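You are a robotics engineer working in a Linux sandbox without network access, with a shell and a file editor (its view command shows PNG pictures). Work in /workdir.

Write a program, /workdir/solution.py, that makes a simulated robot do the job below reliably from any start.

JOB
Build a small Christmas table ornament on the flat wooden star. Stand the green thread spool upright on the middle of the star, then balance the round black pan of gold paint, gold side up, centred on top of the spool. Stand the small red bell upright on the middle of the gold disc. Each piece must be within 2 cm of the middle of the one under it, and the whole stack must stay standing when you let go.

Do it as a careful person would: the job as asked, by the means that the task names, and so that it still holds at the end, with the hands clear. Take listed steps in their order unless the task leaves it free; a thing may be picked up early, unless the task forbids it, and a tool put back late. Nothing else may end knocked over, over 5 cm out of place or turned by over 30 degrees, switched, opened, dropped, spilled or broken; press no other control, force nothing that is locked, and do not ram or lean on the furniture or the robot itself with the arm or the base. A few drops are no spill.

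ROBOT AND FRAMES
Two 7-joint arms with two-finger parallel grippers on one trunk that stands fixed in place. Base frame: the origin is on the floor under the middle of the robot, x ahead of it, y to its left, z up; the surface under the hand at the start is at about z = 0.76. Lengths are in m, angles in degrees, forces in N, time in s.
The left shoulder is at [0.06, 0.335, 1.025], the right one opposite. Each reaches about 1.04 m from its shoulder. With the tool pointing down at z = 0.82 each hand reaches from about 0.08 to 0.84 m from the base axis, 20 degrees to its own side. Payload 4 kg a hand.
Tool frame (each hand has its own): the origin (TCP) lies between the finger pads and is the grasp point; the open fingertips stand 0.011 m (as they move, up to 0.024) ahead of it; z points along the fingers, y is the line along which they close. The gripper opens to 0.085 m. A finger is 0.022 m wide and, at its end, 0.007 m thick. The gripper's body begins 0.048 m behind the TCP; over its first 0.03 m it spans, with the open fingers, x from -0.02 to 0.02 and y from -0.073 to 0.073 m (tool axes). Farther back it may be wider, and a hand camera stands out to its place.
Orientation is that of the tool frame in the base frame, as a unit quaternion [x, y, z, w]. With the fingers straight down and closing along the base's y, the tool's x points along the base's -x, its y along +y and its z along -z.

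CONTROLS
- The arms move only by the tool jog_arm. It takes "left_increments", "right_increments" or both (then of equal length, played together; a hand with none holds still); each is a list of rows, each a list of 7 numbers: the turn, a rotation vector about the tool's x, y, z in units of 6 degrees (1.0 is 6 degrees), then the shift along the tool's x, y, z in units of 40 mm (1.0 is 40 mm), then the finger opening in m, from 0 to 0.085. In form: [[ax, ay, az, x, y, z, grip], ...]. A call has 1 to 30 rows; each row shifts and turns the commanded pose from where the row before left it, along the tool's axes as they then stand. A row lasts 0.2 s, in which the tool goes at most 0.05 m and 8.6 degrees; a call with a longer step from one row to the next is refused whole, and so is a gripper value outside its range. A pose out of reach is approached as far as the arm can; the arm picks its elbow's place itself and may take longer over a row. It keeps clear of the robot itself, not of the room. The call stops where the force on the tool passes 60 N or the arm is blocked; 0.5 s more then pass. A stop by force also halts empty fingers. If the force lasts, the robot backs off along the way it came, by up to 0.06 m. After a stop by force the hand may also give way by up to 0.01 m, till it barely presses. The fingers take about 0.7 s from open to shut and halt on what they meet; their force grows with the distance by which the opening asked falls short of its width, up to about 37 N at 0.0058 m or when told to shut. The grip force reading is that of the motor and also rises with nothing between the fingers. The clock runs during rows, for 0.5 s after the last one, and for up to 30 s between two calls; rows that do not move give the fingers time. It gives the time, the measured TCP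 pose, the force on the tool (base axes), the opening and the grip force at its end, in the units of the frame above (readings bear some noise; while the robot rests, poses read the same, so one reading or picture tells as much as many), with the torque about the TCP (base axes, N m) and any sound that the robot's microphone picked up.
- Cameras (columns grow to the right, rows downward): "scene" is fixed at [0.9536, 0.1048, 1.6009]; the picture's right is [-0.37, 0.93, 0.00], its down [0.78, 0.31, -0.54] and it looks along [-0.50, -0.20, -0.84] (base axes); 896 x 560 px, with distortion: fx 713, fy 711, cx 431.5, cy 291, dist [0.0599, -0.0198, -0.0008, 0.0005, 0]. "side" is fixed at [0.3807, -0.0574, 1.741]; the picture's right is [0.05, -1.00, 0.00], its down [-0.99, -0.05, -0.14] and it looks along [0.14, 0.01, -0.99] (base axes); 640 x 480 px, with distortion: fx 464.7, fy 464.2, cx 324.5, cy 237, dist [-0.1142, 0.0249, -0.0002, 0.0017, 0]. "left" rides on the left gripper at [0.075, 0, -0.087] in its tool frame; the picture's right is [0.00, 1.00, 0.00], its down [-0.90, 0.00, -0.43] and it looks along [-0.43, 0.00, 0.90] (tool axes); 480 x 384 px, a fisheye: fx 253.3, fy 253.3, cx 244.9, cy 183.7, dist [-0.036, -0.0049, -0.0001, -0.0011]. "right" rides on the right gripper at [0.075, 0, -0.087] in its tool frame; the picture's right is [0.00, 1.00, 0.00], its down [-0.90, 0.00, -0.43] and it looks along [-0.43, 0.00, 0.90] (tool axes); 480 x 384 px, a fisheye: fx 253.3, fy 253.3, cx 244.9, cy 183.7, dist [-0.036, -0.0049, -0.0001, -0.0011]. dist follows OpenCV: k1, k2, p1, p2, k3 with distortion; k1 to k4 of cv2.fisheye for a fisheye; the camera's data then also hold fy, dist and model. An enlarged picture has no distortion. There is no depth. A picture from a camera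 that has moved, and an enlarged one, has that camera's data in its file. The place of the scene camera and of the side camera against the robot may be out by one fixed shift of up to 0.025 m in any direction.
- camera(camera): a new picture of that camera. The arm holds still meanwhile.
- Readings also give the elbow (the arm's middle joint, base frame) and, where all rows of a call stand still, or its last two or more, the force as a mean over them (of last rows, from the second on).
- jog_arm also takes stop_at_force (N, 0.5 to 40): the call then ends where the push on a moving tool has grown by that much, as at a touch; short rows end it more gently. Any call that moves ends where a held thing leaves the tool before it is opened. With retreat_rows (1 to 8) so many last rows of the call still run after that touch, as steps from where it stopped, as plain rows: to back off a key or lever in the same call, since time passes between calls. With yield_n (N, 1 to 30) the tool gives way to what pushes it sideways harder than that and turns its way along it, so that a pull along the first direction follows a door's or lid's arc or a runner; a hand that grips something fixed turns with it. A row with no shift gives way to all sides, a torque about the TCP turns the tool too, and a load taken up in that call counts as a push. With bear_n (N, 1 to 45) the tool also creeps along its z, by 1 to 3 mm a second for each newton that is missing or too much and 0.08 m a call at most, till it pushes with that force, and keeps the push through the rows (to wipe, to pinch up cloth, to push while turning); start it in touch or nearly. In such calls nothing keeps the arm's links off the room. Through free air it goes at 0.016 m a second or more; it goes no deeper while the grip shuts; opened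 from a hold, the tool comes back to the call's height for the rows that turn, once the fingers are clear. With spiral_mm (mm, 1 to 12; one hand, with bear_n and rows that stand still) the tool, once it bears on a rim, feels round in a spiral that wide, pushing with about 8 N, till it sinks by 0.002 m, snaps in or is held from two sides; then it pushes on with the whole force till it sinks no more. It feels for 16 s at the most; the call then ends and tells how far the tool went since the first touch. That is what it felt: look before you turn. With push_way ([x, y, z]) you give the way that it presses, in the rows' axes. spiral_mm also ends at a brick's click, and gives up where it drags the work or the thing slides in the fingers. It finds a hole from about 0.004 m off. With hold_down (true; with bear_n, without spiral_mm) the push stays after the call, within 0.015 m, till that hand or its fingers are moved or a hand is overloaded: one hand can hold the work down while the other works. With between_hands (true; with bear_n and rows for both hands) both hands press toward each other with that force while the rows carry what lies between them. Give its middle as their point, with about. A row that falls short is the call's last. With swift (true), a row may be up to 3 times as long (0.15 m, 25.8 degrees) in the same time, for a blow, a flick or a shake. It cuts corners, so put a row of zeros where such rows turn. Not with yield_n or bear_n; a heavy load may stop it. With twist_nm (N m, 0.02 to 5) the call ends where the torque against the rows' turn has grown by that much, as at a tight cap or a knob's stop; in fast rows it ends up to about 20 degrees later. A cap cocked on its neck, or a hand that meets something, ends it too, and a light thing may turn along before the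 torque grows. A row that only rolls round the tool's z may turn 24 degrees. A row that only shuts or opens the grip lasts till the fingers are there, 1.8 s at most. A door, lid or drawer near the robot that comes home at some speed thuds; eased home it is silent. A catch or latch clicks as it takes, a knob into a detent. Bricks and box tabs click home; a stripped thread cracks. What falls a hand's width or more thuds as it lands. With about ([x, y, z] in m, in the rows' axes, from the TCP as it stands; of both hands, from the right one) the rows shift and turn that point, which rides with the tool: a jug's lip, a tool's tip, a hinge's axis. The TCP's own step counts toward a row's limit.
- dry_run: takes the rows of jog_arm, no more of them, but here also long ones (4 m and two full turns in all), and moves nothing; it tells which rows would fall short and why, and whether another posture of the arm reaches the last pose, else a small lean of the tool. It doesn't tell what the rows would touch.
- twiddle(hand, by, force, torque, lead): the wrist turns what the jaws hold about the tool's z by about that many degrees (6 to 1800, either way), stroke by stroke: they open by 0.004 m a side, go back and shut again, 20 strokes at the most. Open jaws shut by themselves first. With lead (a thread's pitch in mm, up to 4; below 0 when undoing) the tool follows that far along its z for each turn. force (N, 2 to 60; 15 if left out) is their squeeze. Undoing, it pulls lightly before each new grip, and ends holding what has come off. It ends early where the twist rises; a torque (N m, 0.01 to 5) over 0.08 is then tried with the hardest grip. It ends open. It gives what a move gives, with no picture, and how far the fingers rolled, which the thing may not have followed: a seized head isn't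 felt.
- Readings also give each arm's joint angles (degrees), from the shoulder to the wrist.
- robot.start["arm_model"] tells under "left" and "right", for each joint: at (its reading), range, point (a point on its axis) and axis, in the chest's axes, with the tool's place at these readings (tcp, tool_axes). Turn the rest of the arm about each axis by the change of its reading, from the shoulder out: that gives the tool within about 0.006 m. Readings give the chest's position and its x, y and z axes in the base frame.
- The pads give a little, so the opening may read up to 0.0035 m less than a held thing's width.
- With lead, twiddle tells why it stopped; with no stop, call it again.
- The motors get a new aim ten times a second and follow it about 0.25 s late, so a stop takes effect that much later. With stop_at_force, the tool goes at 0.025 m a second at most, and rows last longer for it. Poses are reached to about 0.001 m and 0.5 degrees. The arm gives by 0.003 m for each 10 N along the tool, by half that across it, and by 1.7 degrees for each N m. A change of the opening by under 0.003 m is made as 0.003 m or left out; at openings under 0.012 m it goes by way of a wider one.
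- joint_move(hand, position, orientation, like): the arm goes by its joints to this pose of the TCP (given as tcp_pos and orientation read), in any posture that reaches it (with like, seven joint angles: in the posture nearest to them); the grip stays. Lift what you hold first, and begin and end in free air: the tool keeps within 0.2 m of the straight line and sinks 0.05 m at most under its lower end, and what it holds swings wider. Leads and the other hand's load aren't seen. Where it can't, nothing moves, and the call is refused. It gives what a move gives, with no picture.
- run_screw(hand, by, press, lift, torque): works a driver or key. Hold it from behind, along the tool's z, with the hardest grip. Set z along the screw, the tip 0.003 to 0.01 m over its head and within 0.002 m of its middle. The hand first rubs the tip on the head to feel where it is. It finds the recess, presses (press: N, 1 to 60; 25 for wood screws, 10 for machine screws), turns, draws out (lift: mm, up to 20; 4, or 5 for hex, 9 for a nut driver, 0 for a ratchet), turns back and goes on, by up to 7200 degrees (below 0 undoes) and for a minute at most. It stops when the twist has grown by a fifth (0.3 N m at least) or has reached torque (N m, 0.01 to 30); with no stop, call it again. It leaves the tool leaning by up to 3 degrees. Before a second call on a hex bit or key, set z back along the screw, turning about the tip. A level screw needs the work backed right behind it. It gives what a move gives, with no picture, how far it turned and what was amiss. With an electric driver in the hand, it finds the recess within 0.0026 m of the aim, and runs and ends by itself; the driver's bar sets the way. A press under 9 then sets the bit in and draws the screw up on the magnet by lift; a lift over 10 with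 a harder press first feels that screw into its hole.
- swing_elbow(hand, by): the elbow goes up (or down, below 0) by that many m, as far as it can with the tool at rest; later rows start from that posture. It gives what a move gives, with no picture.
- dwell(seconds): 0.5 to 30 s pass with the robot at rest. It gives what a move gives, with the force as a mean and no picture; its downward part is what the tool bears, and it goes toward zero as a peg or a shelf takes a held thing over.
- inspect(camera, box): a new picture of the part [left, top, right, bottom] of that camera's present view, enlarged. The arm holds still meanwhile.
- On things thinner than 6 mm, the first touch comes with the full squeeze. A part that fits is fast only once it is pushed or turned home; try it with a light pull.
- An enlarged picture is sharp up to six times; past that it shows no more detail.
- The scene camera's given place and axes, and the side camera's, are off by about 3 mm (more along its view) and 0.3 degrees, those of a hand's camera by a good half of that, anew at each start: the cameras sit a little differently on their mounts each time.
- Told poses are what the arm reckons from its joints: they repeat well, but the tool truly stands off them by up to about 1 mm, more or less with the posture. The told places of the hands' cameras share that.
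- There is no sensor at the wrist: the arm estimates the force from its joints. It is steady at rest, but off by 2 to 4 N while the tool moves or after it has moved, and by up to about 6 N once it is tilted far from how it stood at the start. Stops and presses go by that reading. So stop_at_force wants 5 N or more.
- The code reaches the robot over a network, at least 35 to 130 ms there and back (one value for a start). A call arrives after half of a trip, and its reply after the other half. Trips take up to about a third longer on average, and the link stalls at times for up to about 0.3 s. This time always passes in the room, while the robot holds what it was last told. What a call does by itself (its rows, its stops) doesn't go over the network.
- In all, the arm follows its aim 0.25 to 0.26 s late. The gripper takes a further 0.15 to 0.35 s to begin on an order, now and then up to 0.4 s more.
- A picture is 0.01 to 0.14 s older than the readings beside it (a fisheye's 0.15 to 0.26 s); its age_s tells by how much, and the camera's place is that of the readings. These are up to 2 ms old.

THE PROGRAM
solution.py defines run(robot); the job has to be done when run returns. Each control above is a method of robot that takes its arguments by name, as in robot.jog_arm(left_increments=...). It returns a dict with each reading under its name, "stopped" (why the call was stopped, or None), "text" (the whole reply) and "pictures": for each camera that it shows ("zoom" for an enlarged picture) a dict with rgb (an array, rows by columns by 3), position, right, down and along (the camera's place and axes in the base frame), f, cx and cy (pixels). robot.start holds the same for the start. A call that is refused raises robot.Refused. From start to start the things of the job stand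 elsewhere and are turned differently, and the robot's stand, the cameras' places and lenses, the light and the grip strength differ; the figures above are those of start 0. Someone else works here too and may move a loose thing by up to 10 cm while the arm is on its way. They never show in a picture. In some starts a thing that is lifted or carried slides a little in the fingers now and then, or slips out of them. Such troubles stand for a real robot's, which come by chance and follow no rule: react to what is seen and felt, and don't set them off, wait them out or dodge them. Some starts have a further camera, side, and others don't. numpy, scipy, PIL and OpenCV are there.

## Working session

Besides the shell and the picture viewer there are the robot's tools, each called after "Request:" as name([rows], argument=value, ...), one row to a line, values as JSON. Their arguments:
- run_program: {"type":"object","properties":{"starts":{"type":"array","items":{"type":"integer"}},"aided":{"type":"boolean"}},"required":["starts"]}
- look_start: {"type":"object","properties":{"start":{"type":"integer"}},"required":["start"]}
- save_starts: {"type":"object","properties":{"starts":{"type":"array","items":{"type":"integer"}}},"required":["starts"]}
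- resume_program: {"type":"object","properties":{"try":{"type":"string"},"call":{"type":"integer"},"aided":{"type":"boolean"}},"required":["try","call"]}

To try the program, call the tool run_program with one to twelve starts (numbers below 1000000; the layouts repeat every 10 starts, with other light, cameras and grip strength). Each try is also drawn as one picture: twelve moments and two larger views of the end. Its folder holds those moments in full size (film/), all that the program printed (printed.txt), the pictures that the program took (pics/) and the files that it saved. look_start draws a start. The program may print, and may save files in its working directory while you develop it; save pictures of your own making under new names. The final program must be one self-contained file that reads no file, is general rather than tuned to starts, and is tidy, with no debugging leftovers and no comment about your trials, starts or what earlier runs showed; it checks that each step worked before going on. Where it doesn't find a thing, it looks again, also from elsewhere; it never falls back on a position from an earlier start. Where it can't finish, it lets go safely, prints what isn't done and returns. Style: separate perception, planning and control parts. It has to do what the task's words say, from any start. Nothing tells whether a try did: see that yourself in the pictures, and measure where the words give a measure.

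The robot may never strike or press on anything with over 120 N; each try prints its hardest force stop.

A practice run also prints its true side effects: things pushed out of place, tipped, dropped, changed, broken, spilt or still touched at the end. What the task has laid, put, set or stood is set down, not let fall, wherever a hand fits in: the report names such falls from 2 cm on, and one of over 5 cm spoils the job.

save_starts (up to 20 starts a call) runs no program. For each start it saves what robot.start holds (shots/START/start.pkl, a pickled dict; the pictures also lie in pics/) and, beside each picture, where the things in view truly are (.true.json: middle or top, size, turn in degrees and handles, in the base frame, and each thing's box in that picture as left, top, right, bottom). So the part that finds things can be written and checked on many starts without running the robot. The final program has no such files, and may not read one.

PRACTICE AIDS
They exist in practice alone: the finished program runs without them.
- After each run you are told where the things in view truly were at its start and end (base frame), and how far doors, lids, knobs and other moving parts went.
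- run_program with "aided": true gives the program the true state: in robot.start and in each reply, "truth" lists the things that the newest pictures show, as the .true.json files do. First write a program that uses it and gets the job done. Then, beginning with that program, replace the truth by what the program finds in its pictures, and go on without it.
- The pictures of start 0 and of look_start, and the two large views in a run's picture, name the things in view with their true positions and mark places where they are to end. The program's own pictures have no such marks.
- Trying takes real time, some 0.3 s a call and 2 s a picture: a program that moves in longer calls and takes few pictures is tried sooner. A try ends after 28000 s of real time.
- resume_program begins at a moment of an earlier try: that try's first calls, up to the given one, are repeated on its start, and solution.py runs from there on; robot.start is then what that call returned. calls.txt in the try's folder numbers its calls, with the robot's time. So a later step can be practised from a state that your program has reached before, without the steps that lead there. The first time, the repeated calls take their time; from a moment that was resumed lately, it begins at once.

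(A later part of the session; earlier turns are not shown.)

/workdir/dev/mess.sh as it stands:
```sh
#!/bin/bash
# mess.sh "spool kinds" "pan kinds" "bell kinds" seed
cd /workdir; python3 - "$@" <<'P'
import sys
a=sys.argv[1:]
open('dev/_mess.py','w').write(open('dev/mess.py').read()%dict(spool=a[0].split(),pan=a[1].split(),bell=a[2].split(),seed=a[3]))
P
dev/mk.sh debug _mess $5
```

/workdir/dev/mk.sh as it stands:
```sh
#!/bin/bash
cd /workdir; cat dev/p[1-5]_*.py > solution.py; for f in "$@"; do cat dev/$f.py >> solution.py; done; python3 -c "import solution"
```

```bash
cd /workdir; cat dev/p3*.py
```

```text
# =============================================================================
# Planning
# =============================================================================

SAFE_Z = TABLE_Z + 0.11          # above everything that stands in the work area
LEANS = np.arange(-55.0, 70.0, 5.0)
DETOUR = 40.0                    # cost of having to pick a piece up once more


def built_pieces(poses):
    """The pieces that stand as the job asks, from the star upward."""
    built = [STAR]
    for piece in ORDER[1:]:
        pose, under = poses.get(piece), poses.get(built[-1])
        if not (pose and under and pose.tilt < 12 and abs(pose.bottom - under.top) < 0.008
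                and apart(pose.centre, under.centre) < piece.tolerance):
            break
        built.append(piece)
    return built


def piece_in_the_way(poses, piece):
    """A later piece that lies on this one or where the stack is to grow, if there is one."""
    later = [poses[other] for other in ORDER[ORDER.index(piece) + 1:] if other in poses]
    for pose in sorted(later, key=lambda pose: -pose.top):
        on_it = (pose.bottom > poses[piece].centre[2]
                 and apart(pose.centre, poses[piece].centre) < pose.piece.radius + piece.radius)
        if on_it or apart(pose.centre, poses[STAR].centre) < pose.piece.radius + PAN.radius + 0.012:
            return pose.piece
    return None


def closest_neighbour(poses, piece):
    """The highest movable piece close enough to hinder a grasp of this one, if there is one."""
    near = [pose for other, pose in poses.items()
            if other not in (piece, STAR) and apart(pose.centre, poses[piece].centre) < 0.09]
    return max(near, key=lambda pose: pose.top).piece if near else None


def bearing(side, points):
    return heading(points[..., :2] - SHOULDERS[side][:2])


def safe_height(lean):
    return SAFE_Z + np.maximum(*hand_depths(0.0, lean))


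def overhead(stances):
    """The same stances, raised until the whole hand is above the things on the table."""
    return raised(stances, np.maximum(safe_height(stances[..., 4]) - stances[..., 2], 0))


def reach_cost(side, stances):
    """How awkward stances are for an arm with its elbow up; infinite where they won't do."""
    pointing = stance_axes(stances)[..., 2]
    wrist = stances[..., :3] - WRIST_TO_TCP * pointing
    arm = wrist - SHOULDERS[side]
    span, swing = length(arm), heading(arm)
    at_wrist = np.arccos(np.clip((span ** 2 + FOREARM ** 2 - UPPER_ARM ** 2) / (2 * span * FOREARM), -1, 1))
    slope = np.degrees(np.arctan2(arm[..., 2], length(arm[..., :2])) - at_wrist)
    twist = wrap(stances[..., 3] - swing)
    outward, sideways = sin(stances[..., 4]) * cos(twist), np.abs(sin(stances[..., 4]) * sin(twist))
    along = outward * cos(slope) + pointing[..., 2] * sin(slope)
    bend = outward * sin(slope) - pointing[..., 2] * cos(slope)
    other_hand = PARKED[side][:3] * [1, -1, 1]
    usable = ((span > 0.28) & (span < 0.722) & (arm[..., 0] > 0.17) & (np.abs(twist) < 125)
              & (along > cos(110)) & (sideways < 0.06 + 2.2 * np.maximum(bend - 0.1, 0))
              & (np.abs(wrist[..., 1]) < np.maximum(0.40, np.abs(stances[..., 1]) + 0.01))
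              & (apart(wrist, other_hand) > 0.22) & (apart(stances[..., :3], other_hand) > 0.22))
    cost = ramp(span, 0.69, 0.722) ** 2 + ramp(span, 0.34, 0.28) + (twist / 75) ** 2 + 2 * sideways
    return np.where(usable, cost, np.inf)


def lean_cost(piece, lean):
    return (lean / (30.0 if piece is SPOOL else 20.0)) ** 2 * np.where(lean < 0, 3, 1)


def travel_cost(start, stances):
    return (length(stances[..., :3] - start[:3]) / 0.4 + np.abs(wrap(stances[..., 3] - start[3])) / 150
            + np.abs(stances[..., 4] - start[4]) / 100)


def sight_cost(stances, lens, balls, target, radius):
    """How far off the middle of the hand's picture a target lies; infinite if the hand hides it.

    The hand also may not go farther to the side than the shoulders or the target.
    """
    local = np.einsum("...i,...ij->...j", target - stances[..., :3], stance_axes(stances))
    to_target, to_balls = local - lens.position, balls[:, :3] - lens.position
    size = np.degrees(radius / length(to_target))
    beside = angle_between(to_target[..., None, :], to_balls) - np.degrees(balls[:, 3] / length(to_balls))
    off_axis = angle_between(to_target, lens.axes[:, 2])
    usable = ((beside.min(axis=-1) > size) & (off_axis + size < 46)
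              & (np.abs(stances[..., 1]) < max(0.34, abs(target[1]))))
    return np.where(usable, (off_axis / 35) ** 2, np.inf)


def approach_opening(piece):
    return 2 * piece.radius + 0.018


def held_tilt(held, lean):
    """The tilt of a held piece about the closing line at a lean of the tool."""
    axis = tool_axes(0.0, lean) @ held.axis
    return np.degrees(np.arctan2(-axis[..., 0], axis[..., 2]))


def in_tool_frame(pose, position, axes):
    """A pose in the frame of a tool whose fingers have centred the piece between them."""
    return Pose(pose.piece, (pose.centre - position) @ axes * [1, 0, 1], axes.T @ pose.axes)


def loaded_hand_balls(held):
    """Balls that cover the hand and the piece that it holds, in the tool frame."""
    piece = held.piece
    size = min(piece.radius, piece.height / 2)
    rings = [(piece.radius - size, z) for z in (size - piece.height / 2, piece.height / 2 - size)]
    points = held.centre + turned_part(*rings)[::3] @ held.axes.T
    return np.vstack([*hand_balls(2 * piece.radius), np.column_stack([points, np.full(len(points), size)])])


def grasp_stances(pose, side, lean):
    """The stances at one lean whose pads meet a piece across its diameter, clear of the ground."""
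    piece, tipped = pose.piece, int(pose.tilt > 45)
    upper_end = -1 if piece is SPOOL and pose.tilt > 135 else 1
    contact = pose.centre + upper_end * pose.axis * (piece.grip_height[tipped] - piece.height / 2)
    room = contact[2] - pose.bottom - 0.0015
    toward_corner = 0.008 * sin(lean) * ramp(room, 0.016, 0.008)
    corner_drop = (FINGER_HALF_WIDTH - abs(toward_corner)) * abs(sin(lean))
    depth = min(piece.grip_depth[tipped], (room - corner_drop) / cos(lean))
    pad = np.array([-toward_corner, 0, fingertip(piece.grip_width[tipped]) - depth])
    if sin(pose.tilt) < 0.1:
        yaws = bearing(side, contact) + np.arange(-90.0, 91.0, 7.5)
    else:
        yaws = heading(pose.axis) + np.array([0.0, 180.0])
    stances = stances_at(contact, pad, yaws, lean)
    body = hand_depths(approach_opening(piece), lean)[1]
    return stances if depth > 0.001 and stances[0, 2] - body > TABLE_Z + 0.008 else stances[:0]


def sweep(side, start, end):
    """Stances from one to the next along an arc about the shoulder, which keeps the wrist plain."""
    def polar(stance):
        swing = bearing(side, stance)
        return np.array([swing, apart(stance[:3], SHOULDERS[side]), stance[2], wrap(stance[3] - swing),
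                         stance[4]])

    first, last = polar(start), polar(end)
    count = int(max(length(end[:3] - start[:3]) / 0.015, np.abs(last - first)[3:].max() / 4)) + 2
    swing, out, z, twist, lean = np.linspace(first, last, count).T
    return np.column_stack([SHOULDERS[side][0] + out * cos(swing), SHOULDERS[side][1] + out * sin(swing),
                            z, swing + twist, lean])


def plan_route(side, start, end):
    """A way between two stances; where the direct one fails, the hand straightens on the way."""
    def eased(stance):
        untwisted, upright = stance.copy(), stance.copy()
        untwisted[3], upright[4] = bearing(side, stance), 0.0
        return [[], [untwisted], [upright, untwisted * [1, 1, 1, 1, 0]]]

    routes = []
    for leaving in eased(start):
        for arriving in eased(end):
            stops = [start, *leaving, *arriving[::-1], end]
            routes.append(np.vstack([sweep(side, a, b) for a, b in zip(stops, stops[1:])]))
    return min(routes, key=lambda route: 20 * np.isinf(reach_cost(side, route[2:])).sum() + len(route))


@dataclass(frozen=True)
class Choice:
    """A planned stance of one hand; it has none if nothing would do."""
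    cost: float = np.inf
    side: str = None
    stance: np.ndarray = None

    def __bool__(self):
        return bool(np.isfinite(self.cost))

    @staticmethod
    def cheapest(side, stances, costs):
        if not np.isfinite(costs).any():
            return Choice()
        best = np.unravel_index(np.argmin(costs), costs.shape)
        return Choice(costs[best], side, stances[best])


class Planner:
    """Chooses stances and routes from what the eyes have seen."""

    def __init__(self, eyes):
        self.eyes = eyes
        self.failures = []      # choices that came to nothing; their like is shunned

    def reach_cost(self, side, stances):
        cost = reach_cost(side, stances)
        for failure in self.failures:
            if failure.side == side:
                cost = cost + 12 * ramp(travel_cost(failure.stance, stances), 0.25, 0.05)
        return cost

    def visit_cost(self, side, stances):
        """The cost of coming down to stances from above."""
        return (self.reach_cost(side, stances) + reach_cost(side, overhead(stances))) / 2

    def radial_cost(self, side, places, leans):
        """The cost of reaching straight out to each place at each lean."""
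        return self.visit_cost(side, stances_at(places[:, None] + UP * 0.01, np.array([0, 0, 0.02]),
                                                bearing(side, places)[:, None], leans))

    def crowding(self, stances, balls, pieces, newest=8):
        """How close the hand comes to other things on its way down; infinite if it meets a piece."""
        points, radii = from_tool(stances, balls[:, :3]), balls[:, 3]
        low = points[..., 2] - radii < SAFE_Z - 0.015
        cost = 0.8 * np.sum(low * ramp(self.eyes.clearance(points, newest) - radii, 0.006, -0.006), axis=-1)
        for pose in pieces:
            gap = np.min([pose.distance(points + UP * rise) - radii for rise in np.arange(0, 0.08, 0.008)],
                         axis=(0, -1))
            cost = cost + np.where(gap < 0.001, np.inf, 4 * ramp(gap, 0.015, 0.0))
        return cost

    def look(self, side, start, lens, target, radius, wish):
        """A stance from which the empty hand's camera sees a target.

        `wish` gives a cost for the way from the target to the camera.
        """
        around, distance, twist, lean = (grid.ravel() for grid in np.meshgrid(
            np.arange(0, 360, 15), np.arange(0.02, 0.4, 0.04), (-50, -25, 0, 25, 50), np.arange(0.0, 56.0, 9.0)))
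        places = target + distance[:, None] * np.column_stack([cos(around), sin(around), 0 * around])
        stances = np.column_stack([places[:, :2], safe_height(lean), bearing(side, places) + twist, lean])
        return Choice.cheapest(side, stances, (
            self.reach_cost(side, stances) + travel_cost(start, stances)
            + sight_cost(stances, lens, np.vstack(hand_balls(WIDE_OPEN)), target, radius)
            + wish(unit(from_tool(stances, lens.position[None])[:, 0] - target))))

    def last_look(self, release, start, lens, held, under):
        """A stance beside the stack from which the camera sees its top past the held piece."""
        side = release.side
        around, distance, rise = (grid.ravel() for grid in np.meshgrid(
            np.arange(0, 360, 15), np.arange(0.0, 0.17, 0.015), (0.02, 0.035, 0.06, 0.09)))
        stances = release.stance + np.column_stack([distance * cos(around), distance * sin(around), rise,
                                                    0 * rise, 0 * rise])
        stances[:, 3] += bearing(side, stances) - bearing(side, release.stance)
        balls = loaded_hand_balls(held)
        costs = (self.reach_cost(side, stances) + travel_cost(start, stances) + 10 * distance + 30 * rise
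                 + sight_cost(stances, lens, balls, at_height(under.centre, under.top), under.piece.radius + 0.004)
                 + 4 * ramp(stances[:, 0] - self.eyes.near_edge(), 0.07, 0.0))
        best = np.argsort(costs)[:60]
        stances = stances[best]
        lift = np.maximum(self.carrying_height(stances, held) - stances[:, 2], 0)
        return (Choice.cheapest(side, raised(stances, lift), costs[best] + 60 * lift)
                or replace(release, stance=overhead(release.stance)))

    def carrying_height(self, stances, held):
        """The least tool height at each stance that keeps hand and load clear of what lies beneath."""
        balls = loaded_hand_balls(held)
        points, radii = from_tool(stances, balls[:, :3]), balls[:, 3]
        ground = np.full(points.shape[:-1], SAFE_Z)
        for level in TABLE_Z + np.arange(0.09, 0.01, -0.015):
            ground[self.eyes.clearance(points * [1, 1, 0] + UP * level) > radii + 0.002] = level + 0.015
        for pose in self.eyes.others(held.piece):
            doubt = 0.008 if pose.piece in self.eyes.measured else 0.04
            over = apart(points, pose.centre) < pose.piece.extent + radii + doubt
            ground[over] = np.maximum(ground[over], pose.top + 0.015)
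        return stances[..., 2] + np.max(ground + radii - points[..., 2], axis=-1)

    def carry(self, side, start, end, held):
        """A route for a held piece: first straight up, then no higher than it has to be."""
        route = plan_route(side, start, end)
        needed = maximum_filter1d(self.carrying_height(route, held), 3)
        needed[[0, -1]] = np.maximum(needed[[0, -1]], [start[2], end[2]])
        steps = np.arange(len(route))
        route[:, 2] = np.max(needed - 0.01 * np.abs(steps[:, None] - steps), axis=1)
        return np.vstack([route, end])

    def stacking(self, side, held, under, keep_yaw=None):
        """The best stance that stands a held piece upright on the middle of another."""
        piece = held.piece
        upright = wrap(-held_tilt(held, 0.0))
        leans = upright + np.array([0.0, -4.0, 4.0, -8.0, 8.0])
        fingers, body = hand_depths(2 * piece.radius, leans)
        height = under.top + load_depth(held, leans)
        fits = ((height - fingers > under.top - (0.02 if piece is PAN else 0.003))
                & (height - body > TABLE_Z + 0.01))
        if not fits.any():
            return Choice()
        yaws = bearing(side, under.centre) + np.arange(-90.0, 91.0, 10.0)[:, None]
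        stances = stances_at(under.centre, held.centre, yaws, leans[fits])
        stances[..., 2] = height[fits]
        beside = [pose for pose in self.eyes.others(piece) if ORDER.index(pose.piece) > ORDER.index(piece)]
        costs = (self.visit_cost(side, stances) + np.abs(leans[fits] - upright)
                 + self.crowding(stances, hand_balls(approach_opening(piece))[1], beside))
        if keep_yaw is not None:
            costs = costs + np.abs(wrap(yaws - keep_yaw)) / 20
        return Choice.cheapest(side, stances, np.where(costs < DETOUR, costs, np.inf))

    def spare_places(self, piece, start):
        """Places on bare table, away from its edge and the other pieces.

        Each comes with a cost for putting the piece there and one for stacking it from there.
        """
        places, room = GRID[::15, ::15].reshape(-1, 3), self.eyes.bare_depth()[::15, ::15].ravel()
        for pose in self.eyes.others(piece):
            room = np.minimum(room, apart(places, pose.centre) - 0.07)
        keep = (room > 0.045) & (np.abs(places[:, 1]) < 0.36) & (places[:, 0] < 0.8)
        places, star = places[keep], self.eyes.last_places[STAR]
        costs = (4 * ramp(room[keep], 0.09, 0.045) + 6 * ramp(self.eyes.clearance(places, 3), 0.04, 0.0)
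                 + 10 * apart(places, start) + 3 * apart(places, star))
        leans = LEANS[(LEANS >= 0) & (LEANS <= 45)]
        onward = np.min([self.radial_cost(side, places, leans) + self.radial_cost(side, star[None], leans)
                         + lean_cost(piece, leans) for side in SIDES], axis=(0, 2))
        return places, costs, onward

    def parking(self, side, held, spare_places):
        """Where and how to put a held piece on the table so that the next grasp is a better one."""
        places, place_costs, onward = spare_places
        piece, tilts = held.piece, held_tilt(held, LEANS)
        fingers, body = hand_depths(2 * piece.radius, LEANS)
        load = load_depth(held, LEANS)
        height = np.max([load, fingers + 0.001, body + 0.01], axis=0)
        upright = np.abs(tilts) <= piece.rights_from
        lying = (np.abs(np.abs(tilts) - piece.rest_tilts[1]) < 10) & (piece is not PAN)
        usable = (upright | lying) & (height - load < 0.014)
        stances = stances_at(places[:, None], held.centre, bearing(side, places)[:, None], LEANS[usable])
        stances[..., 2] = TABLE_Z + height[usable]
        tilts = tilts[usable]
        settling = onward[:, None] + 8 * (tilts / piece.rights_from) ** 2
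        righting = (DETOUR + np.abs(np.abs(tilts) - piece.rest_tilts[1])
                    + self.radial_cost(side, places, np.where(tilts > 0, 55.0, -45.0)))
        return Choice.cheapest(side, stances, (
            DETOUR + place_costs[:, None] + self.visit_cost(side, stances) + 300 * (height - load)[usable]
            + np.where(upright[usable], settling, righting) + (LEANS[usable] / 40) ** 2))

    def grasp(self, pose, under, favoured):
        """The hand and grasp that take a piece onto `under` best, or else to a better place for that.

        With no `under`, the piece is only to be put out of the way.
        """
        piece, pose = pose.piece, pose.levelled()
        spare_places = self.spare_places(piece, pose.centre)
        balls = np.vstack(hand_balls(approach_opening(piece)))
        neighbours = [other for other in self.eyes.others(piece)
                      if other.piece is not STAR and other.top > pose.bottom + 0.003]
        best = Choice()
        for side in SIDES:
            for lean in sorted(LEANS, key=abs):
                stances = grasp_stances(pose, side, lean)
                costs = (self.visit_cost(side, stances) + self.crowding(stances, balls, neighbours, newest=3)
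                         + lean_cost(piece, lean) * (1 if pose.tilt < 45 else 0.2) + 0.7 * (side != favoured))
                for index in np.argsort(costs)[:2 if len(costs) == 2 else 1]:
                    if costs[index] >= best.cost:
                        break
                    stance = stances[index]
                    held = in_tool_frame(pose, stance[:3], stance_axes(stance))
                    onward = (under and self.stacking(side, held, under)) or self.parking(side, held, spare_places)
                    if costs[index] + onward.cost < best.cost:
                        best = Choice(costs[index] + onward.cost, side, stance)
        return best
```

```bash
cd /workdir; cat dev/p4*.py dev/p5*.py
```

```text
# =============================================================================
# Control
# =============================================================================

FAST, CARRYING, GENTLE, CREEPING = 0.045, 0.022, 0.005, 0.0007  # metres for each row
TOUCH = 5.0                                                     # newtons


class Mishap(Exception):
    """A step went wrong; the job looks again and goes on from what it finds."""


class Slip(Mishap):
    def __init__(self, piece):
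        super().__init__(f"the {piece.name} slipped out of the fingers")
        self.piece = piece


class Hopeless(Exception):
    """The job cannot be finished."""


class Arm:
    def __init__(self, robot, side):
        self.robot, self.side = robot, side
        self.reading = robot.start
        self.opening = WIDE_OPEN
        self.spread = WIDE_OPEN     # the opening before the fingers last closed
        self.misses = 0             # moves that did not arrive
        self.held = None            # the held piece's pose in the tool frame
        picture = robot.start["pictures"][side]
        mount = {key: np.array(picture[key]) @ self.axes for key in ("right", "down", "along")}
        self.mounted_lens = Lens({**picture, **mount,
                                  "position": (picture["position"] - self.position) @ self.axes})

    def read(self, name):
        return np.array(self.reading[f"{self.side}_{name}"], float)

    @property
    def position(self):
        return self.read("tcp_pos")

    @property
    def axes(self):
        return Rotation.from_quat(self.read("orientation")).as_matrix()

    @property
    def stance(self):
        axes = self.axes
        return np.array([*self.position, heading(axes[:, 1]) + 90,
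                         np.degrees(np.arctan2(axes[2, 0], -axes[2, 2]))])

    @property
    def lens(self):
        """The hand's camera as it stands now."""
        picture = self.mounted_lens.picture
        turned = {key: self.axes @ picture[key] for key in ("right", "down", "along")}
        return Lens({**picture, **turned, "position": self.position + self.axes @ picture["position"]})

    @property
    def load(self):
        """The held piece's pose in the base frame."""
        return Pose(self.held.piece, self.position + self.axes @ self.held.centre, self.axes @ self.held.axes)

    def grips_something(self):
        return self.read("finger_force") > 1.5 and self.read("grip_width") > self.opening + 0.0008

    def jog(self, rows, **guards):
        """Plays rows; tells whether a guard stopped them."""
        self.reading = self.robot.jog_arm(**{f"{self.side}_increments": rows}, **guards)
        if self.held and not self.grips_something():
            piece, self.held = self.held.piece, None
            raise Slip(piece)
        if self.reading["stopped"] and not guards:
            self.misses += 1
            raise Mishap(self.reading["stopped"])
        return bool(self.reading["stopped"])

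    def rows_through(self, stances, pace):
        stances = np.vstack([self.stance, stances])
        stances[:, 3] = np.unwrap(stances[:, 3], period=360)
        steps = np.diff(stances, axis=0)
        turn_pace = 8.0 if pace == FAST else 6.0
        times = np.cumsum([0, *np.maximum(length(steps[:, :3]) / pace, length(steps[:, 3:]) / turn_pace) + 1e-6])
        moments = np.linspace(0, times[-1], int(np.ceil(times[-1])) + 1)[1:]
        rows, position, axes = [], self.position, self.axes
        for stance in np.column_stack([np.interp(moments, times, column) for column in stances.T]):
            turn = Rotation.from_matrix(axes.T @ stance_axes(stance)).as_rotvec(degrees=True)
            rows.append(np.concatenate([turn / 6, (stance[:3] - position) @ axes / 0.04, [self.opening]]).tolist())
            position, axes = stance[:3], stance_axes(stance)
        return rows

    def follow(self, stances, pace, **guards):
        """Moves through stances; tells whether a guard stopped the move."""
        rows = self.rows_through(stances, pace)
        batch = 30 if guards else 12
        for first in range(0, len(rows), batch):
            if self.jog(rows[first:first + batch], **guards):
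                return True
            if not guards:
                self.tuck_elbow()
        if length(self.position - np.atleast_2d(stances)[-1, :3]) > 0.008:
            self.misses += 1
            raise Mishap(f"the {self.side} hand fell short of its aim")
        return False

    def tuck_elbow(self, beyond=0.42):
        """Swings the elbow back up when it strays outward, toward the room's walls."""
        elbow, shoulder = self.read("elbow"), SHOULDERS[self.side]
        swing = bearing(self.side, self.position - WRIST_TO_TCP * self.axes[:, 2])
        astray = SIDES[self.side] * (elbow - shoulder) @ [-sin(swing), cos(swing), 0]
        if SIDES[self.side] * elbow[1] > beyond and astray > 0.05:
            self.reading = self.robot.swing_elbow(hand=self.side, by=0.2)

    def feel_down(self, z, pace, expected):
        """Lowers the tool to a height or until it touches something; tells whether it touched.

        A stop above the expected height counts only once a second try gets no farther.
        """
        target = raised(self.stance, z - self.position[2])
        for _ in range(4):
            before = self.position[2]
            if not self.follow(target, pace, stop_at_force=TOUCH):
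                return False
            if self.position[2] < expected + 0.002 or self.position[2] > before - 0.002:
                break
            pace = CREEPING
        return True

    def set_fingers(self, opening):
        self.opening = float(opening)
        self.jog([[0.0] * 6 + [self.opening]] * 2)

    def grip(self, width, squeeze):
        """Closes on something of about that width, and farther while the fingers meet nothing."""
        for _ in range(3):
            self.set_fingers(width - squeeze)
            width = self.read("grip_width")
            if width > self.opening + 0.4 * squeeze or width < 0.014:
                return

    def let_go(self, wider=0.0):
        self.held, self.opening = None, min(self.spread + wider, WIDE_OPEN)
        for _ in range(4):
            if self.read("grip_width") > self.opening - 0.003:
                return
            self.set_fingers(self.opening)
        raise Mishap("the fingers did not open")

    def rise(self):
        target = overhead(self.stance)
        if target[2] > self.position[2] + 0.004:
            self.follow(target, CARRYING)

    def travel(self, stance, opening):
        """Takes the empty hand to a stance, above everything on the table."""
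        self.rise()
        self.opening = self.spread = opening
        self.follow(overhead(plan_route(self.side, self.stance, stance)), FAST)

    def unwind(self):
        """Turns the camera's side of the hand outward, where the last joint has room either way."""
        model = self.robot.start["arm_model"][self.side]
        twist = np.sign(model["axis"][6][2]) * self.read("joint angles")[6]
        twist += wrap(self.stance[3] - bearing(self.side, self.position) - twist)
        self.follow(self.stance - np.outer(np.linspace(0, twist, 8), [0, 0, 0, 1, 0]), FAST)
        self.tuck_elbow(beyond=0.0)

    def park(self):
        if length(self.position - PARKED[self.side][:3]) > 0.02:
            self.travel(PARKED[self.side], WIDE_OPEN)

    def straighten(self):
        """Parks by a joint move, which also undoes a posture that has run into its limits."""
        with suppress(Mishap):
            self.follow(raised(overhead(self.stance), 0.06), CARRYING)
        parked, self.misses = PARKED[self.side], 0
        self.reading = self.robot.joint_move(
            hand=self.side, position=parked[:3].tolist(), like=[0, 0, 0, 115, 0, 65, 0],
            orientation=Rotation.from_matrix(stance_axes(parked)).as_quat().tolist())


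# =============================================================================
# The job
# =============================================================================

MOST_STEPS = 60


def slanted(ways):
    """The cost of camera directions that are too steep or too flat to show a piece's side."""
    return ((angle_between(ways, UP) - 42) / 8) ** 2


class Job:
    def __init__(self, robot):
        self.setbacks = (Mishap, robot.Refused)
        self.arms = {side: Arm(robot, side) for side in SIDES}
        self.arm = self.arms["right"]       # the arm at work; the other one stays parked
        self.eyes = Eyes(robot)
        self.poses = self.eyes.poses
        self.planner = Planner(self.eyes)
        self.examined = set()               # pieces measured from close by since the last handling
        self.to_clear = []                  # pieces to be put out of the way, the last one first

    def use(self, side):
        if side != self.arm.side:
            self.arm.park()
            self.arm = self.arms[side]

    @contextmanager
    def attempt(self, choice):
        """Takes up a planned stance; the planner learns of it if that comes to nothing."""
        self.use(choice.side)
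        try:
            yield choice.stance
        except Slip:
            raise
        except self.setbacks:
            self.planner.failures.append(choice)
            raise

    # ---- looking -------------------------------------------------------------------------------

    def look_at(self, target, radius, wish):
        """Moves a hand's camera to where it sees a target, and takes a picture."""
        for arm in sorted(self.arms.values(), key=lambda arm: arm is not self.arm):
            look = self.planner.look(arm.side, arm.stance, arm.mounted_lens, target, radius, wish)
            if look:
                with self.attempt(look) as stance:
                    arm.travel(stance, WIDE_OPEN)
                break
        return self.eyes.picture(self.arm.side)

    def glance(self, pieces, cameras):
        """Seeks those of the pieces that are missing, with the cameras as they stand."""
        views = {camera: self.eyes.picture(camera) for camera in cameras}
        for piece in pieces:
            if piece not in self.poses:
                self.eyes.keep(self.eyes.sight(piece, views))

    def find(self, piece):
        """Seeks a piece from where the cameras are, then near its last place, then all over the table."""
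        self.glance(reversed(ORDER), self.eyes.fixed + [self.arm.side])
        last = self.eyes.last_places.get(piece)
        places = [np.array([x, y, TABLE_Z]) for y in (-0.33, -0.1, 0.1, 0.35) for x in (0.48, 0.78)]
        if piece not in self.poses and last is not None:
            places.sort(key=lambda place: apart(place, last))
            self.search(piece, at_height(last, TABLE_Z))
        if piece not in self.poses:
            self.arm.park()
            self.glance([piece], self.eyes.fixed)
        for place in places:
            if piece not in self.poses:
                self.use("left" if place[1] > 0 else "right")
                self.search(piece, place)
        if piece not in self.poses:
            raise Hopeless(f"the {piece.name} is nowhere to be seen")

    def search(self, piece, place):
        view = self.look_at(place, 0.06, slanted)
        self.eyes.keep(self.eyes.sight(piece, {self.arm.side: view}))

    def close_ups(self, wide, group):
        """An enlarged view of each pose; one view serves for pieces that stand on one another."""
        views = {}
        for pose in sorted(group, key=lambda pose: -pose.piece.extent):
            radius = pose.piece.extent
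            shared = [view for view in views.values()
                      if view is not wide and view.shows(pose.centre, radius + 0.008)]
            views[pose.piece] = (shared[0] if shared
                                 else self.eyes.enlarge(self.arm.side, wide, pose.centre, radius + 0.03) or wide)
        return views

    def examine(self, piece):
        """Measures a piece and its neighbours from two sides with the hand's camera."""
        site = self.poses[piece].centre
        group = [pose for pose in self.poses.values() if apart(pose.centre, site) < 0.09]
        radius = 0.05 if len(group) > 1 else piece.extent + 0.015
        site = np.mean([pose.centre for pose in group if apart(pose.centre, site) < 0.03], axis=0)
        first = self.look_at(site, radius, slanted)
        first_views = self.close_ups(first, group)
        second = self.look_at(site, radius, lambda ways: (
            slanted(ways) + 8 * ramp(angle_between(ways, first.position - site), 50, 0) ** 1.5))
        second_views = self.close_ups(second, group)
        measured = []
        for pose in sorted(group, key=lambda pose: -pose.top):
            views = [first_views[pose.piece], second_views[pose.piece]]
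            pose = self.eyes.recognise(pose.piece, views, pose.centre, max(pose.bottom, TABLE_Z))
            if pose.piece is SPOOL and pose.quality > LIKELY:
                pose = self.check_spool_ends(pose, views)
            self.eyes.note(pose)
            measured.append(pose)
        for pose in reversed(measured):
            self.eyes.note(pose)
        self.examined |= {pose.piece for pose in measured if pose.piece in self.poses}

    def check_spool_ends(self, pose, views):
        """Tells the spool's top from its foot, from one more side if neither end shows well."""
        if any(other.bottom > pose.centre[2] and apart(other.centre, pose.centre) < 0.03
               for other in self.eyes.others(SPOOL)):
            return pose if pose.tilt < 90 else replace(pose, axes=pose.axes * [1, -1, -1])
        view = max(views, key=lambda view: abs(end_on(pose, view)))
        if abs(end_on(pose, view)) < 0.5:
            wide = self.look_at(pose.centre, 0.035, lambda ways: 20 * (1 - np.abs(ways @ pose.axis)))
            view = self.close_ups(wide, [pose])[SPOOL]
        seen = fit(pose, [view], self.eyes.others(SPOOL), SLIDING)
        return replace(pose, axes=orient_spool(replace(seen, axes=pose.axes), view).axes)

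    def recheck(self, pose, freedom):
        """Measures a piece once more with the hand's camera as it stands."""
        arm = self.arm
        view = self.eyes.enlarge(arm.side, arm.lens, pose.centre, pose.piece.extent + 0.016)
        if view is None:
            return replace(pose, quality=0.0)
        fingers = finger_pads(arm.position, arm.axes, arm.read("grip_width"))
        return fit(pose, [view], self.eyes.others(pose.piece) + [fingers], freedom)

    def find_top(self, under):
        """The top of the stack as the loaded hand's camera sees it; a moved star is sought anew."""
        arm, eyes = self.arm, self.eyes
        seen = self.recheck(under, RESTING)
        if seen.quality < SURE and under.piece is STAR:
            cameras = {camera: eyes.picture(camera) for camera in [arm.side] + eyes.fixed}
            seen = (eyes.sight(STAR, {arm.side: cameras.pop(arm.side)}, near=under.centre)
                    or eyes.sight(STAR, cameras) or seen)
        if seen.quality < 0.45:
            raise Mishap(f"the {under.piece.name} does not show where it stood")
        return seen

    def measure_load(self):
        """The held piece's pose in the tool frame as the camera sees it, since it may have slid."""
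        arm = self.arm
        seen = self.recheck(arm.load, HELD)
        return in_tool_frame(seen, arm.position, arm.axes) if seen.quality > 0.4 else arm.held

    # ---- handling ------------------------------------------------------------------------------

    def pick(self, piece, grasp):
        pose = self.poses[piece]
        with self.attempt(grasp) as stance:
            arm = self.arm
            arm.travel(overhead(stance), approach_opening(piece))
            arm.follow(raised(stance, min(0.045, arm.position[2] - stance[2])), CARRYING)
            arm.feel_down(stance[2] + 0.008, GENTLE, stance[2] + 0.008)
            seen = self.recheck(pose, RESTING)
            if seen.quality < 0.4 or apart(seen.centre, pose.centre) > 0.007:
                self.eyes.lose(piece)
                raise Mishap(f"the {piece.name} is no longer where it was")
            if arm.position[2] > stance[2] + 0.011:
                raise Mishap(f"the hand met something above the {piece.name}")
            arm.follow(stance, 2 * CREEPING, stop_at_force=TOUCH)
            arm.grip(piece.grip_width[int(pose.tilt > 45)], piece.squeeze)
            if not arm.grips_something() or arm.read("grip_width") > 2 * piece.radius + 0.004:
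                raise Mishap(f"the fingers did not get hold of the {piece.name}")
        arm.held = in_tool_frame(pose, arm.position, arm.axes)
        self.eyes.lose(piece)
        self.examined.clear()

    def carry(self, stance):
        arm = self.arm
        arm.follow(self.planner.carry(arm.side, arm.stance, stance, arm.held), CARRYING)

    def set_down(self, stance, sunk):
        """Lowers the held piece and tells whether it is borne; `sunk` is how far it has slid down."""
        arm = self.arm
        above = raised(stance, max(-sunk, 0) + 0.006)
        arm.follow(raised(above, 0.008), CARRYING)
        arm.follow(above, GENTLE, stop_at_force=TOUCH)
        return arm.feel_down(stance[2] - max(sunk, 0) - 0.007, CREEPING, stance[2])

    def release(self, level):
        arm = self.arm
        pose = arm.load
        self.eyes.keep(pose.levelled().set_on(level))
        arm.let_go(wider=0.01 * (pose.tilt > 15))
        arm.rise()

    def approach_stack(self, under):
        """Carries the held piece next to the stack and gives the stack's top as seen from there."""
        arm = self.arm
        for _ in range(4):
            release = self.planner.stacking(arm.side, arm.held, under)
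            if not release:
                break
            look = self.planner.last_look(release, arm.stance, arm.mounted_lens, arm.held, under)
            with self.attempt(look) as stance:
                self.carry(stance)
                seen = self.find_top(under)
            moved = apart(seen.centre, under.centre)
            if under.piece is not STAR and moved > 0.012:
                break
            middle = TABLE_Z + STAR.height / 2 if under.piece is STAR else under.centre[2]
            under = replace(seen.levelled(), centre=arm.lens.slide_to(seen.centre, middle))
            self.eyes.keep(under, measured=True)
            if moved < 0.035:
                return under
        raise Mishap(f"the {under.piece.name} has been moved")

    def stack(self, under):
        """Stands the held piece on the top of the stack."""
        arm = self.arm
        under = self.approach_stack(under)
        gripped, arm.held = arm.held, self.measure_load()
        release = self.planner.stacking(arm.side, arm.held, under, keep_yaw=arm.stance[3])
        if not release:
            raise Mishap(f"the {gripped.piece.name} cannot be stood upright from this grasp")
        with self.attempt(release) as stance:
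            self.carry(raised(stance, 0.016))
            if not self.set_down(stance, load_depth(arm.held, stance[4]) - load_depth(gripped, stance[4])):
                raise Mishap(f"nothing bears the {gripped.piece.name}")
        self.release(under.top)

    def put_aside(self):
        """Sets the held piece down on a spare place of the table, or else where it is."""
        arm, planner = self.arm, self.planner
        self.eyes.picture(arm.side)
        parking = planner.parking(arm.side, arm.held, planner.spare_places(arm.held.piece, arm.load.centre))
        if parking:
            with self.attempt(parking) as stance:
                self.carry(raised(stance, 0.03))
                self.set_down(stance, 0.0)
        else:
            arm.feel_down(TABLE_Z, GENTLE, TABLE_Z)
        self.release(TABLE_Z)

    def recover(self, mishap):
        """Brings the hand, empty and open, back above the things on the table."""
        arm = self.arm
        self.examined.clear()
        if isinstance(mishap, Slip):
            self.eyes.last_places[mishap.piece] = arm.position
        if not arm.held:
            arm.let_go()
        if arm.misses > 2:
            arm.straighten()
        if arm.held:
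            self.eyes.forget_room()
            self.put_aside()
        arm.rise()

    # ---- deciding ------------------------------------------------------------------------------

    def step(self):
        """Does the next thing that the job needs; tells whether the ornament stands finished."""
        if STAR not in self.poses:
            self.find(STAR)
        built = built_pieces(self.poses)
        if len(built) > 1 and built[-1] not in self.examined:
            self.examine(built[-1])
        elif len(built) == len(ORDER):
            return True
        elif self.to_clear:
            self.handle(self.to_clear[-1], None)
        else:
            self.handle(ORDER[len(built)], self.poses[built[-1]])
        return False

    def handle(self, piece, under):
        """Takes one step toward standing a piece on `under` or, without that, putting it aside."""
        if piece not in self.poses:
            self.find(piece)
            return
        grasp = self.planner.grasp(self.poses[piece], under, self.arm.side)
        if piece not in self.examined:
            self.use(grasp.side or self.arm.side)
            self.examine(piece)
            return
        blocker = piece_in_the_way(self.poses, piece) if under else None
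        if not grasp:
            blocker = blocker or closest_neighbour(self.poses, piece)
            if blocker is None or blocker in self.to_clear:
                raise Hopeless(f"no hand can grasp the {piece.name} where it lies")
            self.to_clear += [piece] * (ORDER.index(blocker) < ORDER.index(piece) and under is not None)
        if blocker:
            self.to_clear.append(blocker)
            return
        self.pick(piece, grasp)
        if under:
            self.stack(under)
        else:
            self.to_clear.remove(piece)
            self.put_aside()

    def build(self):
        for arm in self.arms.values():
            arm.unwind()
            arm.park()
        mishap = None
        for _ in range(MOST_STEPS):
            try:
                if mishap:
                    self.recover(mishap)
                    mishap = None
                if self.step():
                    return
            except self.setbacks as error:
                print(f"Looking again: {error}")
                mishap = error
        raise Hopeless("too many tries went wrong")

    def leave(self):
        """Sets down whatever is still held and takes the hand clear."""
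        try:
            if self.arm.held:
                self.arm.feel_down(TABLE_Z, GENTLE, TABLE_Z)
                self.release(TABLE_Z)
            self.recover(None)
            self.arm.park()
        except self.setbacks as error:
            print(f"The {self.arm.side} hand could not be parked: {error}")


def run(robot):
    job = Job(robot)
    try:
        job.build()
        print("The ornament stands.")
    except (Hopeless, *job.setbacks) as reason:
        print(f"Giving up: {reason}")
        for index in range(len(built_pieces(job.poses)), len(ORDER)):
            print(f"Not done: standing the {ORDER[index].name} on the {ORDER[index - 1].name}")
    job.leave()
```

```bash
cd /workdir; cat dev/mess.py dev/debug.py dev/lg.sh dev/lj.sh dev/ed.py dev/noside.py
```

```text
# ---- development harness: lets pieces go to practise the recovery ----
MOST_STEPS=200
_DROPS={'thread spool':%(spool)s,'paint pan':%(pan)s,'bell':%(bell)s}
_rng=None
_carry=Job.carry
def _drop(arm):
    piece,arm.held=arm.held.piece,None
    arm.set_fingers(arm.read('grip_width')+0.012)
    raise Slip(piece)
def _messy(self,stance):
    global _rng
    arm=self.arm;todo=_DROPS[arm.held.piece.name]
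    if _rng is None: _rng=np.random.default_rng(int(arm.robot.start['pictures']['scene']['rgb'].sum())+%(seed)s)
    if not todo or arm.load.tilt>15 or sys._getframe(1).f_code.co_name=='put_aside': return _carry(self,stance)
    kind=todo[0];final=sys._getframe(1).f_code.co_name=='stack'
    if kind=='late' and not final: return _carry(self,stance)
    todo.pop(0);LOG('DROP',kind,arm.held.piece.name)
    route=self.planner.carry(arm.side,arm.stance,stance,arm.held)
    n=int(_rng.integers(1,len(route)))
    arm.follow(route[:n],CARRYING)
    if kind=='tip':
        s=arm.stance;s[4]=55 if apart(s[:3],SHOULDERS[arm.side])>0.56 else -35;s[2]+=0.01
        s[3]=bearing(arm.side,s)+_rng.uniform(-15,15)
        arm.follow(sweep(arm.side,arm.stance,s),CARRYING)
    _drop(arm)
Job.carry=_messy
import sys


# ---- development logging ----
import time as _time, pickle as _pickle
_N={'thread spool':'spool','wooden star':'star','gold paint pan':'pan','bell ornament':'bell'}
_S={'n':0,'truth':{}, 'clock':0}
np.set_printoptions(precision=4,suppress=True,linewidth=200)
def LOG(*a):
    with open('log.txt','a') as f: print(f"[{_S['n']:3d} {_S['clock']:5.0f}]",*a,file=f)
def _p(p):
    return 'None' if p is None else f"{p.piece.name.split()[-1]} c={p.centre.round(4)} tilt={p.tilt:.0f} hd={heading(p.axis):.0f} bot={p.bottom:.4f} q={p.quality:.2f}"
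def _err(p):
    t=_S['truth'].get(p.piece.name.split()[-1]) if p is not None else None
    if not t: return ''
    c=np.array(t['centre'])
    if p.piece is STAR: c=c-0.0043*np.array([cos(t['yaw']+90),sin(t['yaw']+90),0])
    return f" err={((p.centre-c)*1000).round(1)} ttilt={t['tilt']}"
class _Spy:
    def __init__(s,r): s._r=r; s.start=r.start; s.Refused=r.Refused; s._t(r.start)
    def _t(s,rep):
        for t in rep.get('truth') or []:
            if t['name'] in _N:
                k=_N[t['name']];o=_S['truth'].get(k);_S['truth'][k]=t
                if o is None or length(np.array(o['centre'])-t['centre'])>.0015 or abs(o['tilt']-t['tilt'])>2: LOG('      truth',k,t['centre'],t['tilt'])
    def __getattr__(s,name):
        def f(**kw):
            rep=getattr(s._r,name)(**kw);_S['n']+=1;_S['clock']=rep.get('clock',_S['clock'])
            if name in('jog_arm','swing_elbow','joint_move'):
                h=kw.get('hand') or ('left' if 'left_increments' in kw else 'right')
                LOG('   ',name[:5],h[0],len(kw.get(h+'_increments',[])),rep[h+'_tcp_pos'],'w',rep[h+'_grip_width'],rep[h+'_finger_force'],'Fz',rep[h+'_force'][2],'q',[int(x) for x in rep[h+'_joint angles']],'ey',rep[h+'_elbow'][1],(rep['stopped'] or '')[:75].replace('the force on the tool changed by as much as','TOUCH'), 'SHORT' if 'out of reach' in rep['text'] else '')
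            else: LOG('   ',name,kw.get('camera',''),kw.get('box',''))
            s._t(rep);return rep
        return f
def _wrap(owner,name,show):
    g=owner[name] if isinstance(owner,dict) else getattr(owner,name)
    def f(*a,**k):
        t=_time.process_time();r=g(*a,**k);LOG(name,show(a,r),f'({_time.process_time()-t:.1f}s)');return r
    if isinstance(owner,dict): owner[name]=f
    else: setattr(owner,name,f)
_wrap(Eyes,'recognise',lambda a,r:f'{len(a[2])}v '+_p(r)+_err(r))
_wrap(Job,'recheck',lambda a,r:_p(r)+_err(r)+f' moved={((r.centre-a[1].centre)*1000).round(1)}')
_wrap(Job,'check_spool_ends',lambda a,r:_p(r))
_wrap(Job,'stack',lambda a,r:r)
_wrap(Job,'put_aside',lambda a,r:r)
_wrap(Job,'set_down',lambda a,r:f'{a[1]} sunk={a[2]:.4f} touched={r} dz={a[0].arm.position[2]-a[1][2]:.4f}')
_wrap(Planner,'grasp',lambda a,r:f'{a[1].piece.name} cost={r.cost:.1f} {r.side} {r.stance}')
_wrap(Planner,'carry',lambda a,r:f'n={len(r)} from {r[0,:2]} to {r[-1]} clear={np.round(1000*(r[:,2]-TABLE_Z-load_depth(a[4],r[:,4]))).astype(int)[::2]}')
_run=run
def run(robot):
    import builtins
    op=builtins.print
    def pr(*a,**k):
        if 'file' not in k: LOG('PRINT',*a)
        op(*a,**k)
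    globals()['print']=pr
    _run(_Spy(robot))
#!/bin/bash
# brief log
grep -vE "   (jog_a|inspect|camera|swing)|truth" /workdir/runs/$1/log.txt | sed -E 's/np.float64//; s/Grasp\(cost=\(([0-9]+\.[0-9]).*\), side/\1 /; s/ +/ /g; s/stance=array//; s/, width=.*//' | cut -c1-170
#!/bin/bash
# log between two call numbers, with moves
awk -v a=$2 -v b=$3 '{n=substr($0,2,4)+0; if(n>=a&&n<=b)print}' /workdir/runs/$1/log.txt | grep -vE "inspect|camera|check_spool" | sed -E 's/ q \[.*\] ey [-0-9.]+//; s/np.float64//; s/Grasp\(cost=\(([0-9]+\.[0-9]).*\), side/\1 /; s/stance=array//; s/, width=.*//; s/stopped in row ([0-9]+) \([a-z ]+\):/@\1/; s/ +/ /g' | cut -c1-190
import sys
def sub(path, old, new, count=1):
    s=open('/workdir/dev/'+path).read()
    assert s.count(old)>=1, ('missing', path, old[:60])
    assert count==0 or s.count(old)==count, ('count', s.count(old), old[:60])
    open('/workdir/dev/'+path,'w').write(s.replace(old,new))
P1,P2,P3,P4,P5='p1_models.py','p2_perception.py','p3_planning.py','p4_control.py','p5_job.py'


_run2=run
def run(robot):
    robot.start['pictures'].pop('side',None)
    _run2(robot)
```

```bash
cd /workdir; cp solution.py dev/fallback_102.py; dev/mess.sh "" "" "tip" 1; tail -5 solution.py
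```

```text
        s[3]=bearing(arm.side,s)+_rng.uniform(-15,15)
        arm.follow(sweep(arm.side,arm.stance,s),CARRYING)
    _drop(arm)
Job.carry=_messy
import sys
```

Request:
run_program(starts=[1,2,5], aided=true)

```text
start 1: the program ran to its end; ended at 188 s after 146 calls; force stops 0; side effects: none; picture: runs/013_start1/film.png
truly, at the start (base frame, m): thread spool middle [0.721, -0.003, 0.781], turned 142.0 degrees; wooden star middle [0.546, -0.217, 0.762], turned 59.0 degrees; gold paint pan middle [0.546, -0.387, 0.765], turned 19.0 degrees; bell ornament middle [0.465, 0.13, 0.769], turned -173.0 degrees; gift tag middle [0.67, -0.26, 0.76], its own corners [[0.623, -0.234, 0.76], [0.628, -0.294, 0.76], [0.717, -0.286, 0.76], [0.712, -0.226, 0.76]], 100% lying open; gift tag middle [0.665, -0.355, 0.76], its own corners [[0.624, -0.32, 0.76], [0.617, -0.379, 0.76], [0.706, -0.39, 0.76], [0.713, -0.331, 0.76]], 100% lying open; paper burnisher middle [0.702, -0.135, 0.763], turned -4.0 degrees; creasing pen middle [0.71, -0.074, 0.765], turned 6.0 degrees; ink pad lid middle [0.674, -0.48, 0.777], turned to -0.0 degrees (shut 0.0, open 150.0); ink pad middle [0.675, -0.48, 0.767], turned -90.0 degrees; star stamp middle [0.79, -0.38, 0.79], turned -98.0 degrees; glue stick cap middle [0.85, -0.17, 0.831], turned -90.0 degrees; glue stick middle [0.85, -0.17, 0.797], turned -90.0 degrees; eraser middle [0.835, -0.085, 0.765], turned -70.0 degrees
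truly, at the end (base frame, m): thread spool middle [0.551, -0.219, 0.786], turned 108.0 degrees; wooden star middle [0.546, -0.217, 0.762], turned 59.0 degrees; gold paint pan middle [0.553, -0.22, 0.813], turned 60.0 degrees; bell ornament middle [0.554, -0.221, 0.828], turned 170.0 degrees; gift tag middle [0.665, -0.355, 0.76], its own corners [[0.624, -0.32, 0.76], [0.617, -0.379, 0.76], [0.706, -0.39, 0.76], [0.713, -0.331, 0.76]], 100% lying open; gift tag middle [0.67, -0.26, 0.76], its own corners [[0.623, -0.234, 0.76], [0.628, -0.294, 0.76], [0.717, -0.286, 0.76], [0.712, -0.226, 0.76]], 100% lying open; ink pad lid middle [0.674, -0.48, 0.777], turned to -0.0 degrees (shut 0.0, open 150.0); ink pad middle [0.675, -0.48, 0.767], turned -90.0 degrees; bonbon charm middle [0.704, 0.39, 0.763], turned -117.0 degrees
truly, parts that move: ink pad lid turns from 0 (shut) to 150 (open) degrees: -0 at the start, -0 to -0 on the way, -0 at the end
Looking again: the thread spool is no longer where it was
Looking again: the bell slipped out of the fingers
The ornament stands.

start 2: the program ran to its end; ended at 155 s after 134 calls; force stops 0; side effects: none; picture: runs/013_start2/film.png
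truly, at the start (base frame, m): thread spool middle [0.651, 0.161, 0.781], turned 166.0 degrees; wooden star middle [0.525, -0.031, 0.762], turned 62.0 degrees; gold paint pan middle [0.578, 0.094, 0.765], turned 114.0 degrees; bell ornament middle [0.601, -0.222, 0.769], turned -169.0 degrees; gift tag middle [0.72, -0.21, 0.76], its own corners [[0.673, -0.184, 0.76], [0.678, -0.244, 0.76], [0.767, -0.236, 0.76], [0.762, -0.176, 0.76]], 100% lying open; gift tag middle [0.715, -0.305, 0.76], its own corners [[0.674, -0.27, 0.76], [0.667, -0.329, 0.76], [0.756, -0.34, 0.76], [0.763, -0.281, 0.76]], 100% lying open; paper burnisher middle [0.752, -0.085, 0.763], turned -4.0 degrees; creasing pen middle [0.76, -0.024, 0.765], turned 6.0 degrees; ink pad lid middle [0.724, -0.43, 0.777], turned to -0.0 degrees (shut 0.0, open 150.0); ink pad middle [0.725, -0.43, 0.767], turned -90.0 degrees; striped card middle [0.825, 0.254, 0.76], its own corners [[0.675, 0.364, 0.76], [0.673, 0.15, 0.76], [0.97, 0.146, 0.76], [0.972, 0.361, 0.76]], 100% lying open; bonbon charm middle [0.754, 0.44, 0.763], turned -117.0 degrees; star stamp middle [0.84, -0.33, 0.79], turned -98.0 degrees; glue stick cap middle [0.9, -0.12, 0.831], turned -90.0 degrees
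truly, at the end (base frame, m): thread spool middle [0.529, -0.034, 0.786], turned 158.0 degrees; wooden star middle [0.525, -0.031, 0.762], turned 62.0 degrees; gold paint pan middle [0.529, -0.034, 0.813], turned 85.0 degrees; bell ornament middle [0.531, -0.036, 0.828], turned -135.0 degrees
truly, parts that move: ink pad lid turns from 0 (shut) to 150 (open) degrees: -0 at the start, -0 to -0 on the way, -0 at the end
Looking again: the bell slipped out of the fingers
Looking again: the right hand fell short of its aim
Looking again: the right hand fell short of its aim
Looking again: the right hand fell short of its aim
The ornament stands.

start 5: the program ran to its end; ended at 205 s after 162 calls; force stops 0; side effects: none; picture: runs/013_start5/film.png
truly, at the start (base frame, m): thread spool middle [0.645, 0.008, 0.781], turned 46.0 degrees; wooden star middle [0.661, -0.175, 0.763], turned -68.0 degrees; gold paint pan middle [0.54, -0.338, 0.765], turned 150.0 degrees; bell ornament middle [0.511, 0.007, 0.769], turned 22.0 degrees; creasing pen middle [0.76, -0.024, 0.765], turned 6.0 degrees; striped card middle [0.825, 0.254, 0.76], its own corners [[0.675, 0.364, 0.76], [0.673, 0.15, 0.76], [0.97, 0.146, 0.76], [0.972, 0.361, 0.76]], 100% lying open; paper burnisher middle [0.752, -0.085, 0.763], turned -4.0 degrees; gift tag middle [0.715, -0.305, 0.76], its own corners [[0.674, -0.27, 0.76], [0.667, -0.329, 0.76], [0.756, -0.34, 0.76], [0.763, -0.281, 0.76]], 100% lying open; ink pad lid middle [0.724, -0.43, 0.777], turned to -0.0 degrees (shut 0.0, open 150.0); gift tag middle [0.72, -0.21, 0.76], its own corners [[0.673, -0.184, 0.76], [0.678, -0.244, 0.76], [0.767, -0.236, 0.76], [0.762, -0.176, 0.76]], 100% lying open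; ink pad middle [0.725, -0.43, 0.767], turned -90.0 degrees; ruler middle [0.864, 0.245, 0.761], turned -91.0 degrees; bonbon charm middle [0.754, 0.44, 0.763], turned -117.0 degrees
truly, at the end (base frame, m): thread spool middle [0.651, -0.168, 0.787], turned 7.0 degrees; wooden star middle [0.659, -0.173, 0.763], turned -67.0 degrees; gold paint pan middle [0.65, -0.169, 0.814], turned 166.0 degrees; bell ornament middle [0.649, -0.167, 0.828], turned 145.0 degrees
truly, parts that move: ink pad lid turns from 0 (shut) to 150 (open) degrees: -0 at the start, -0 to -0 on the way, -0 at the end
Looking again: the bell slipped out of the fingers
Looking again: the paint pan has been moved
The ornament stands.
```

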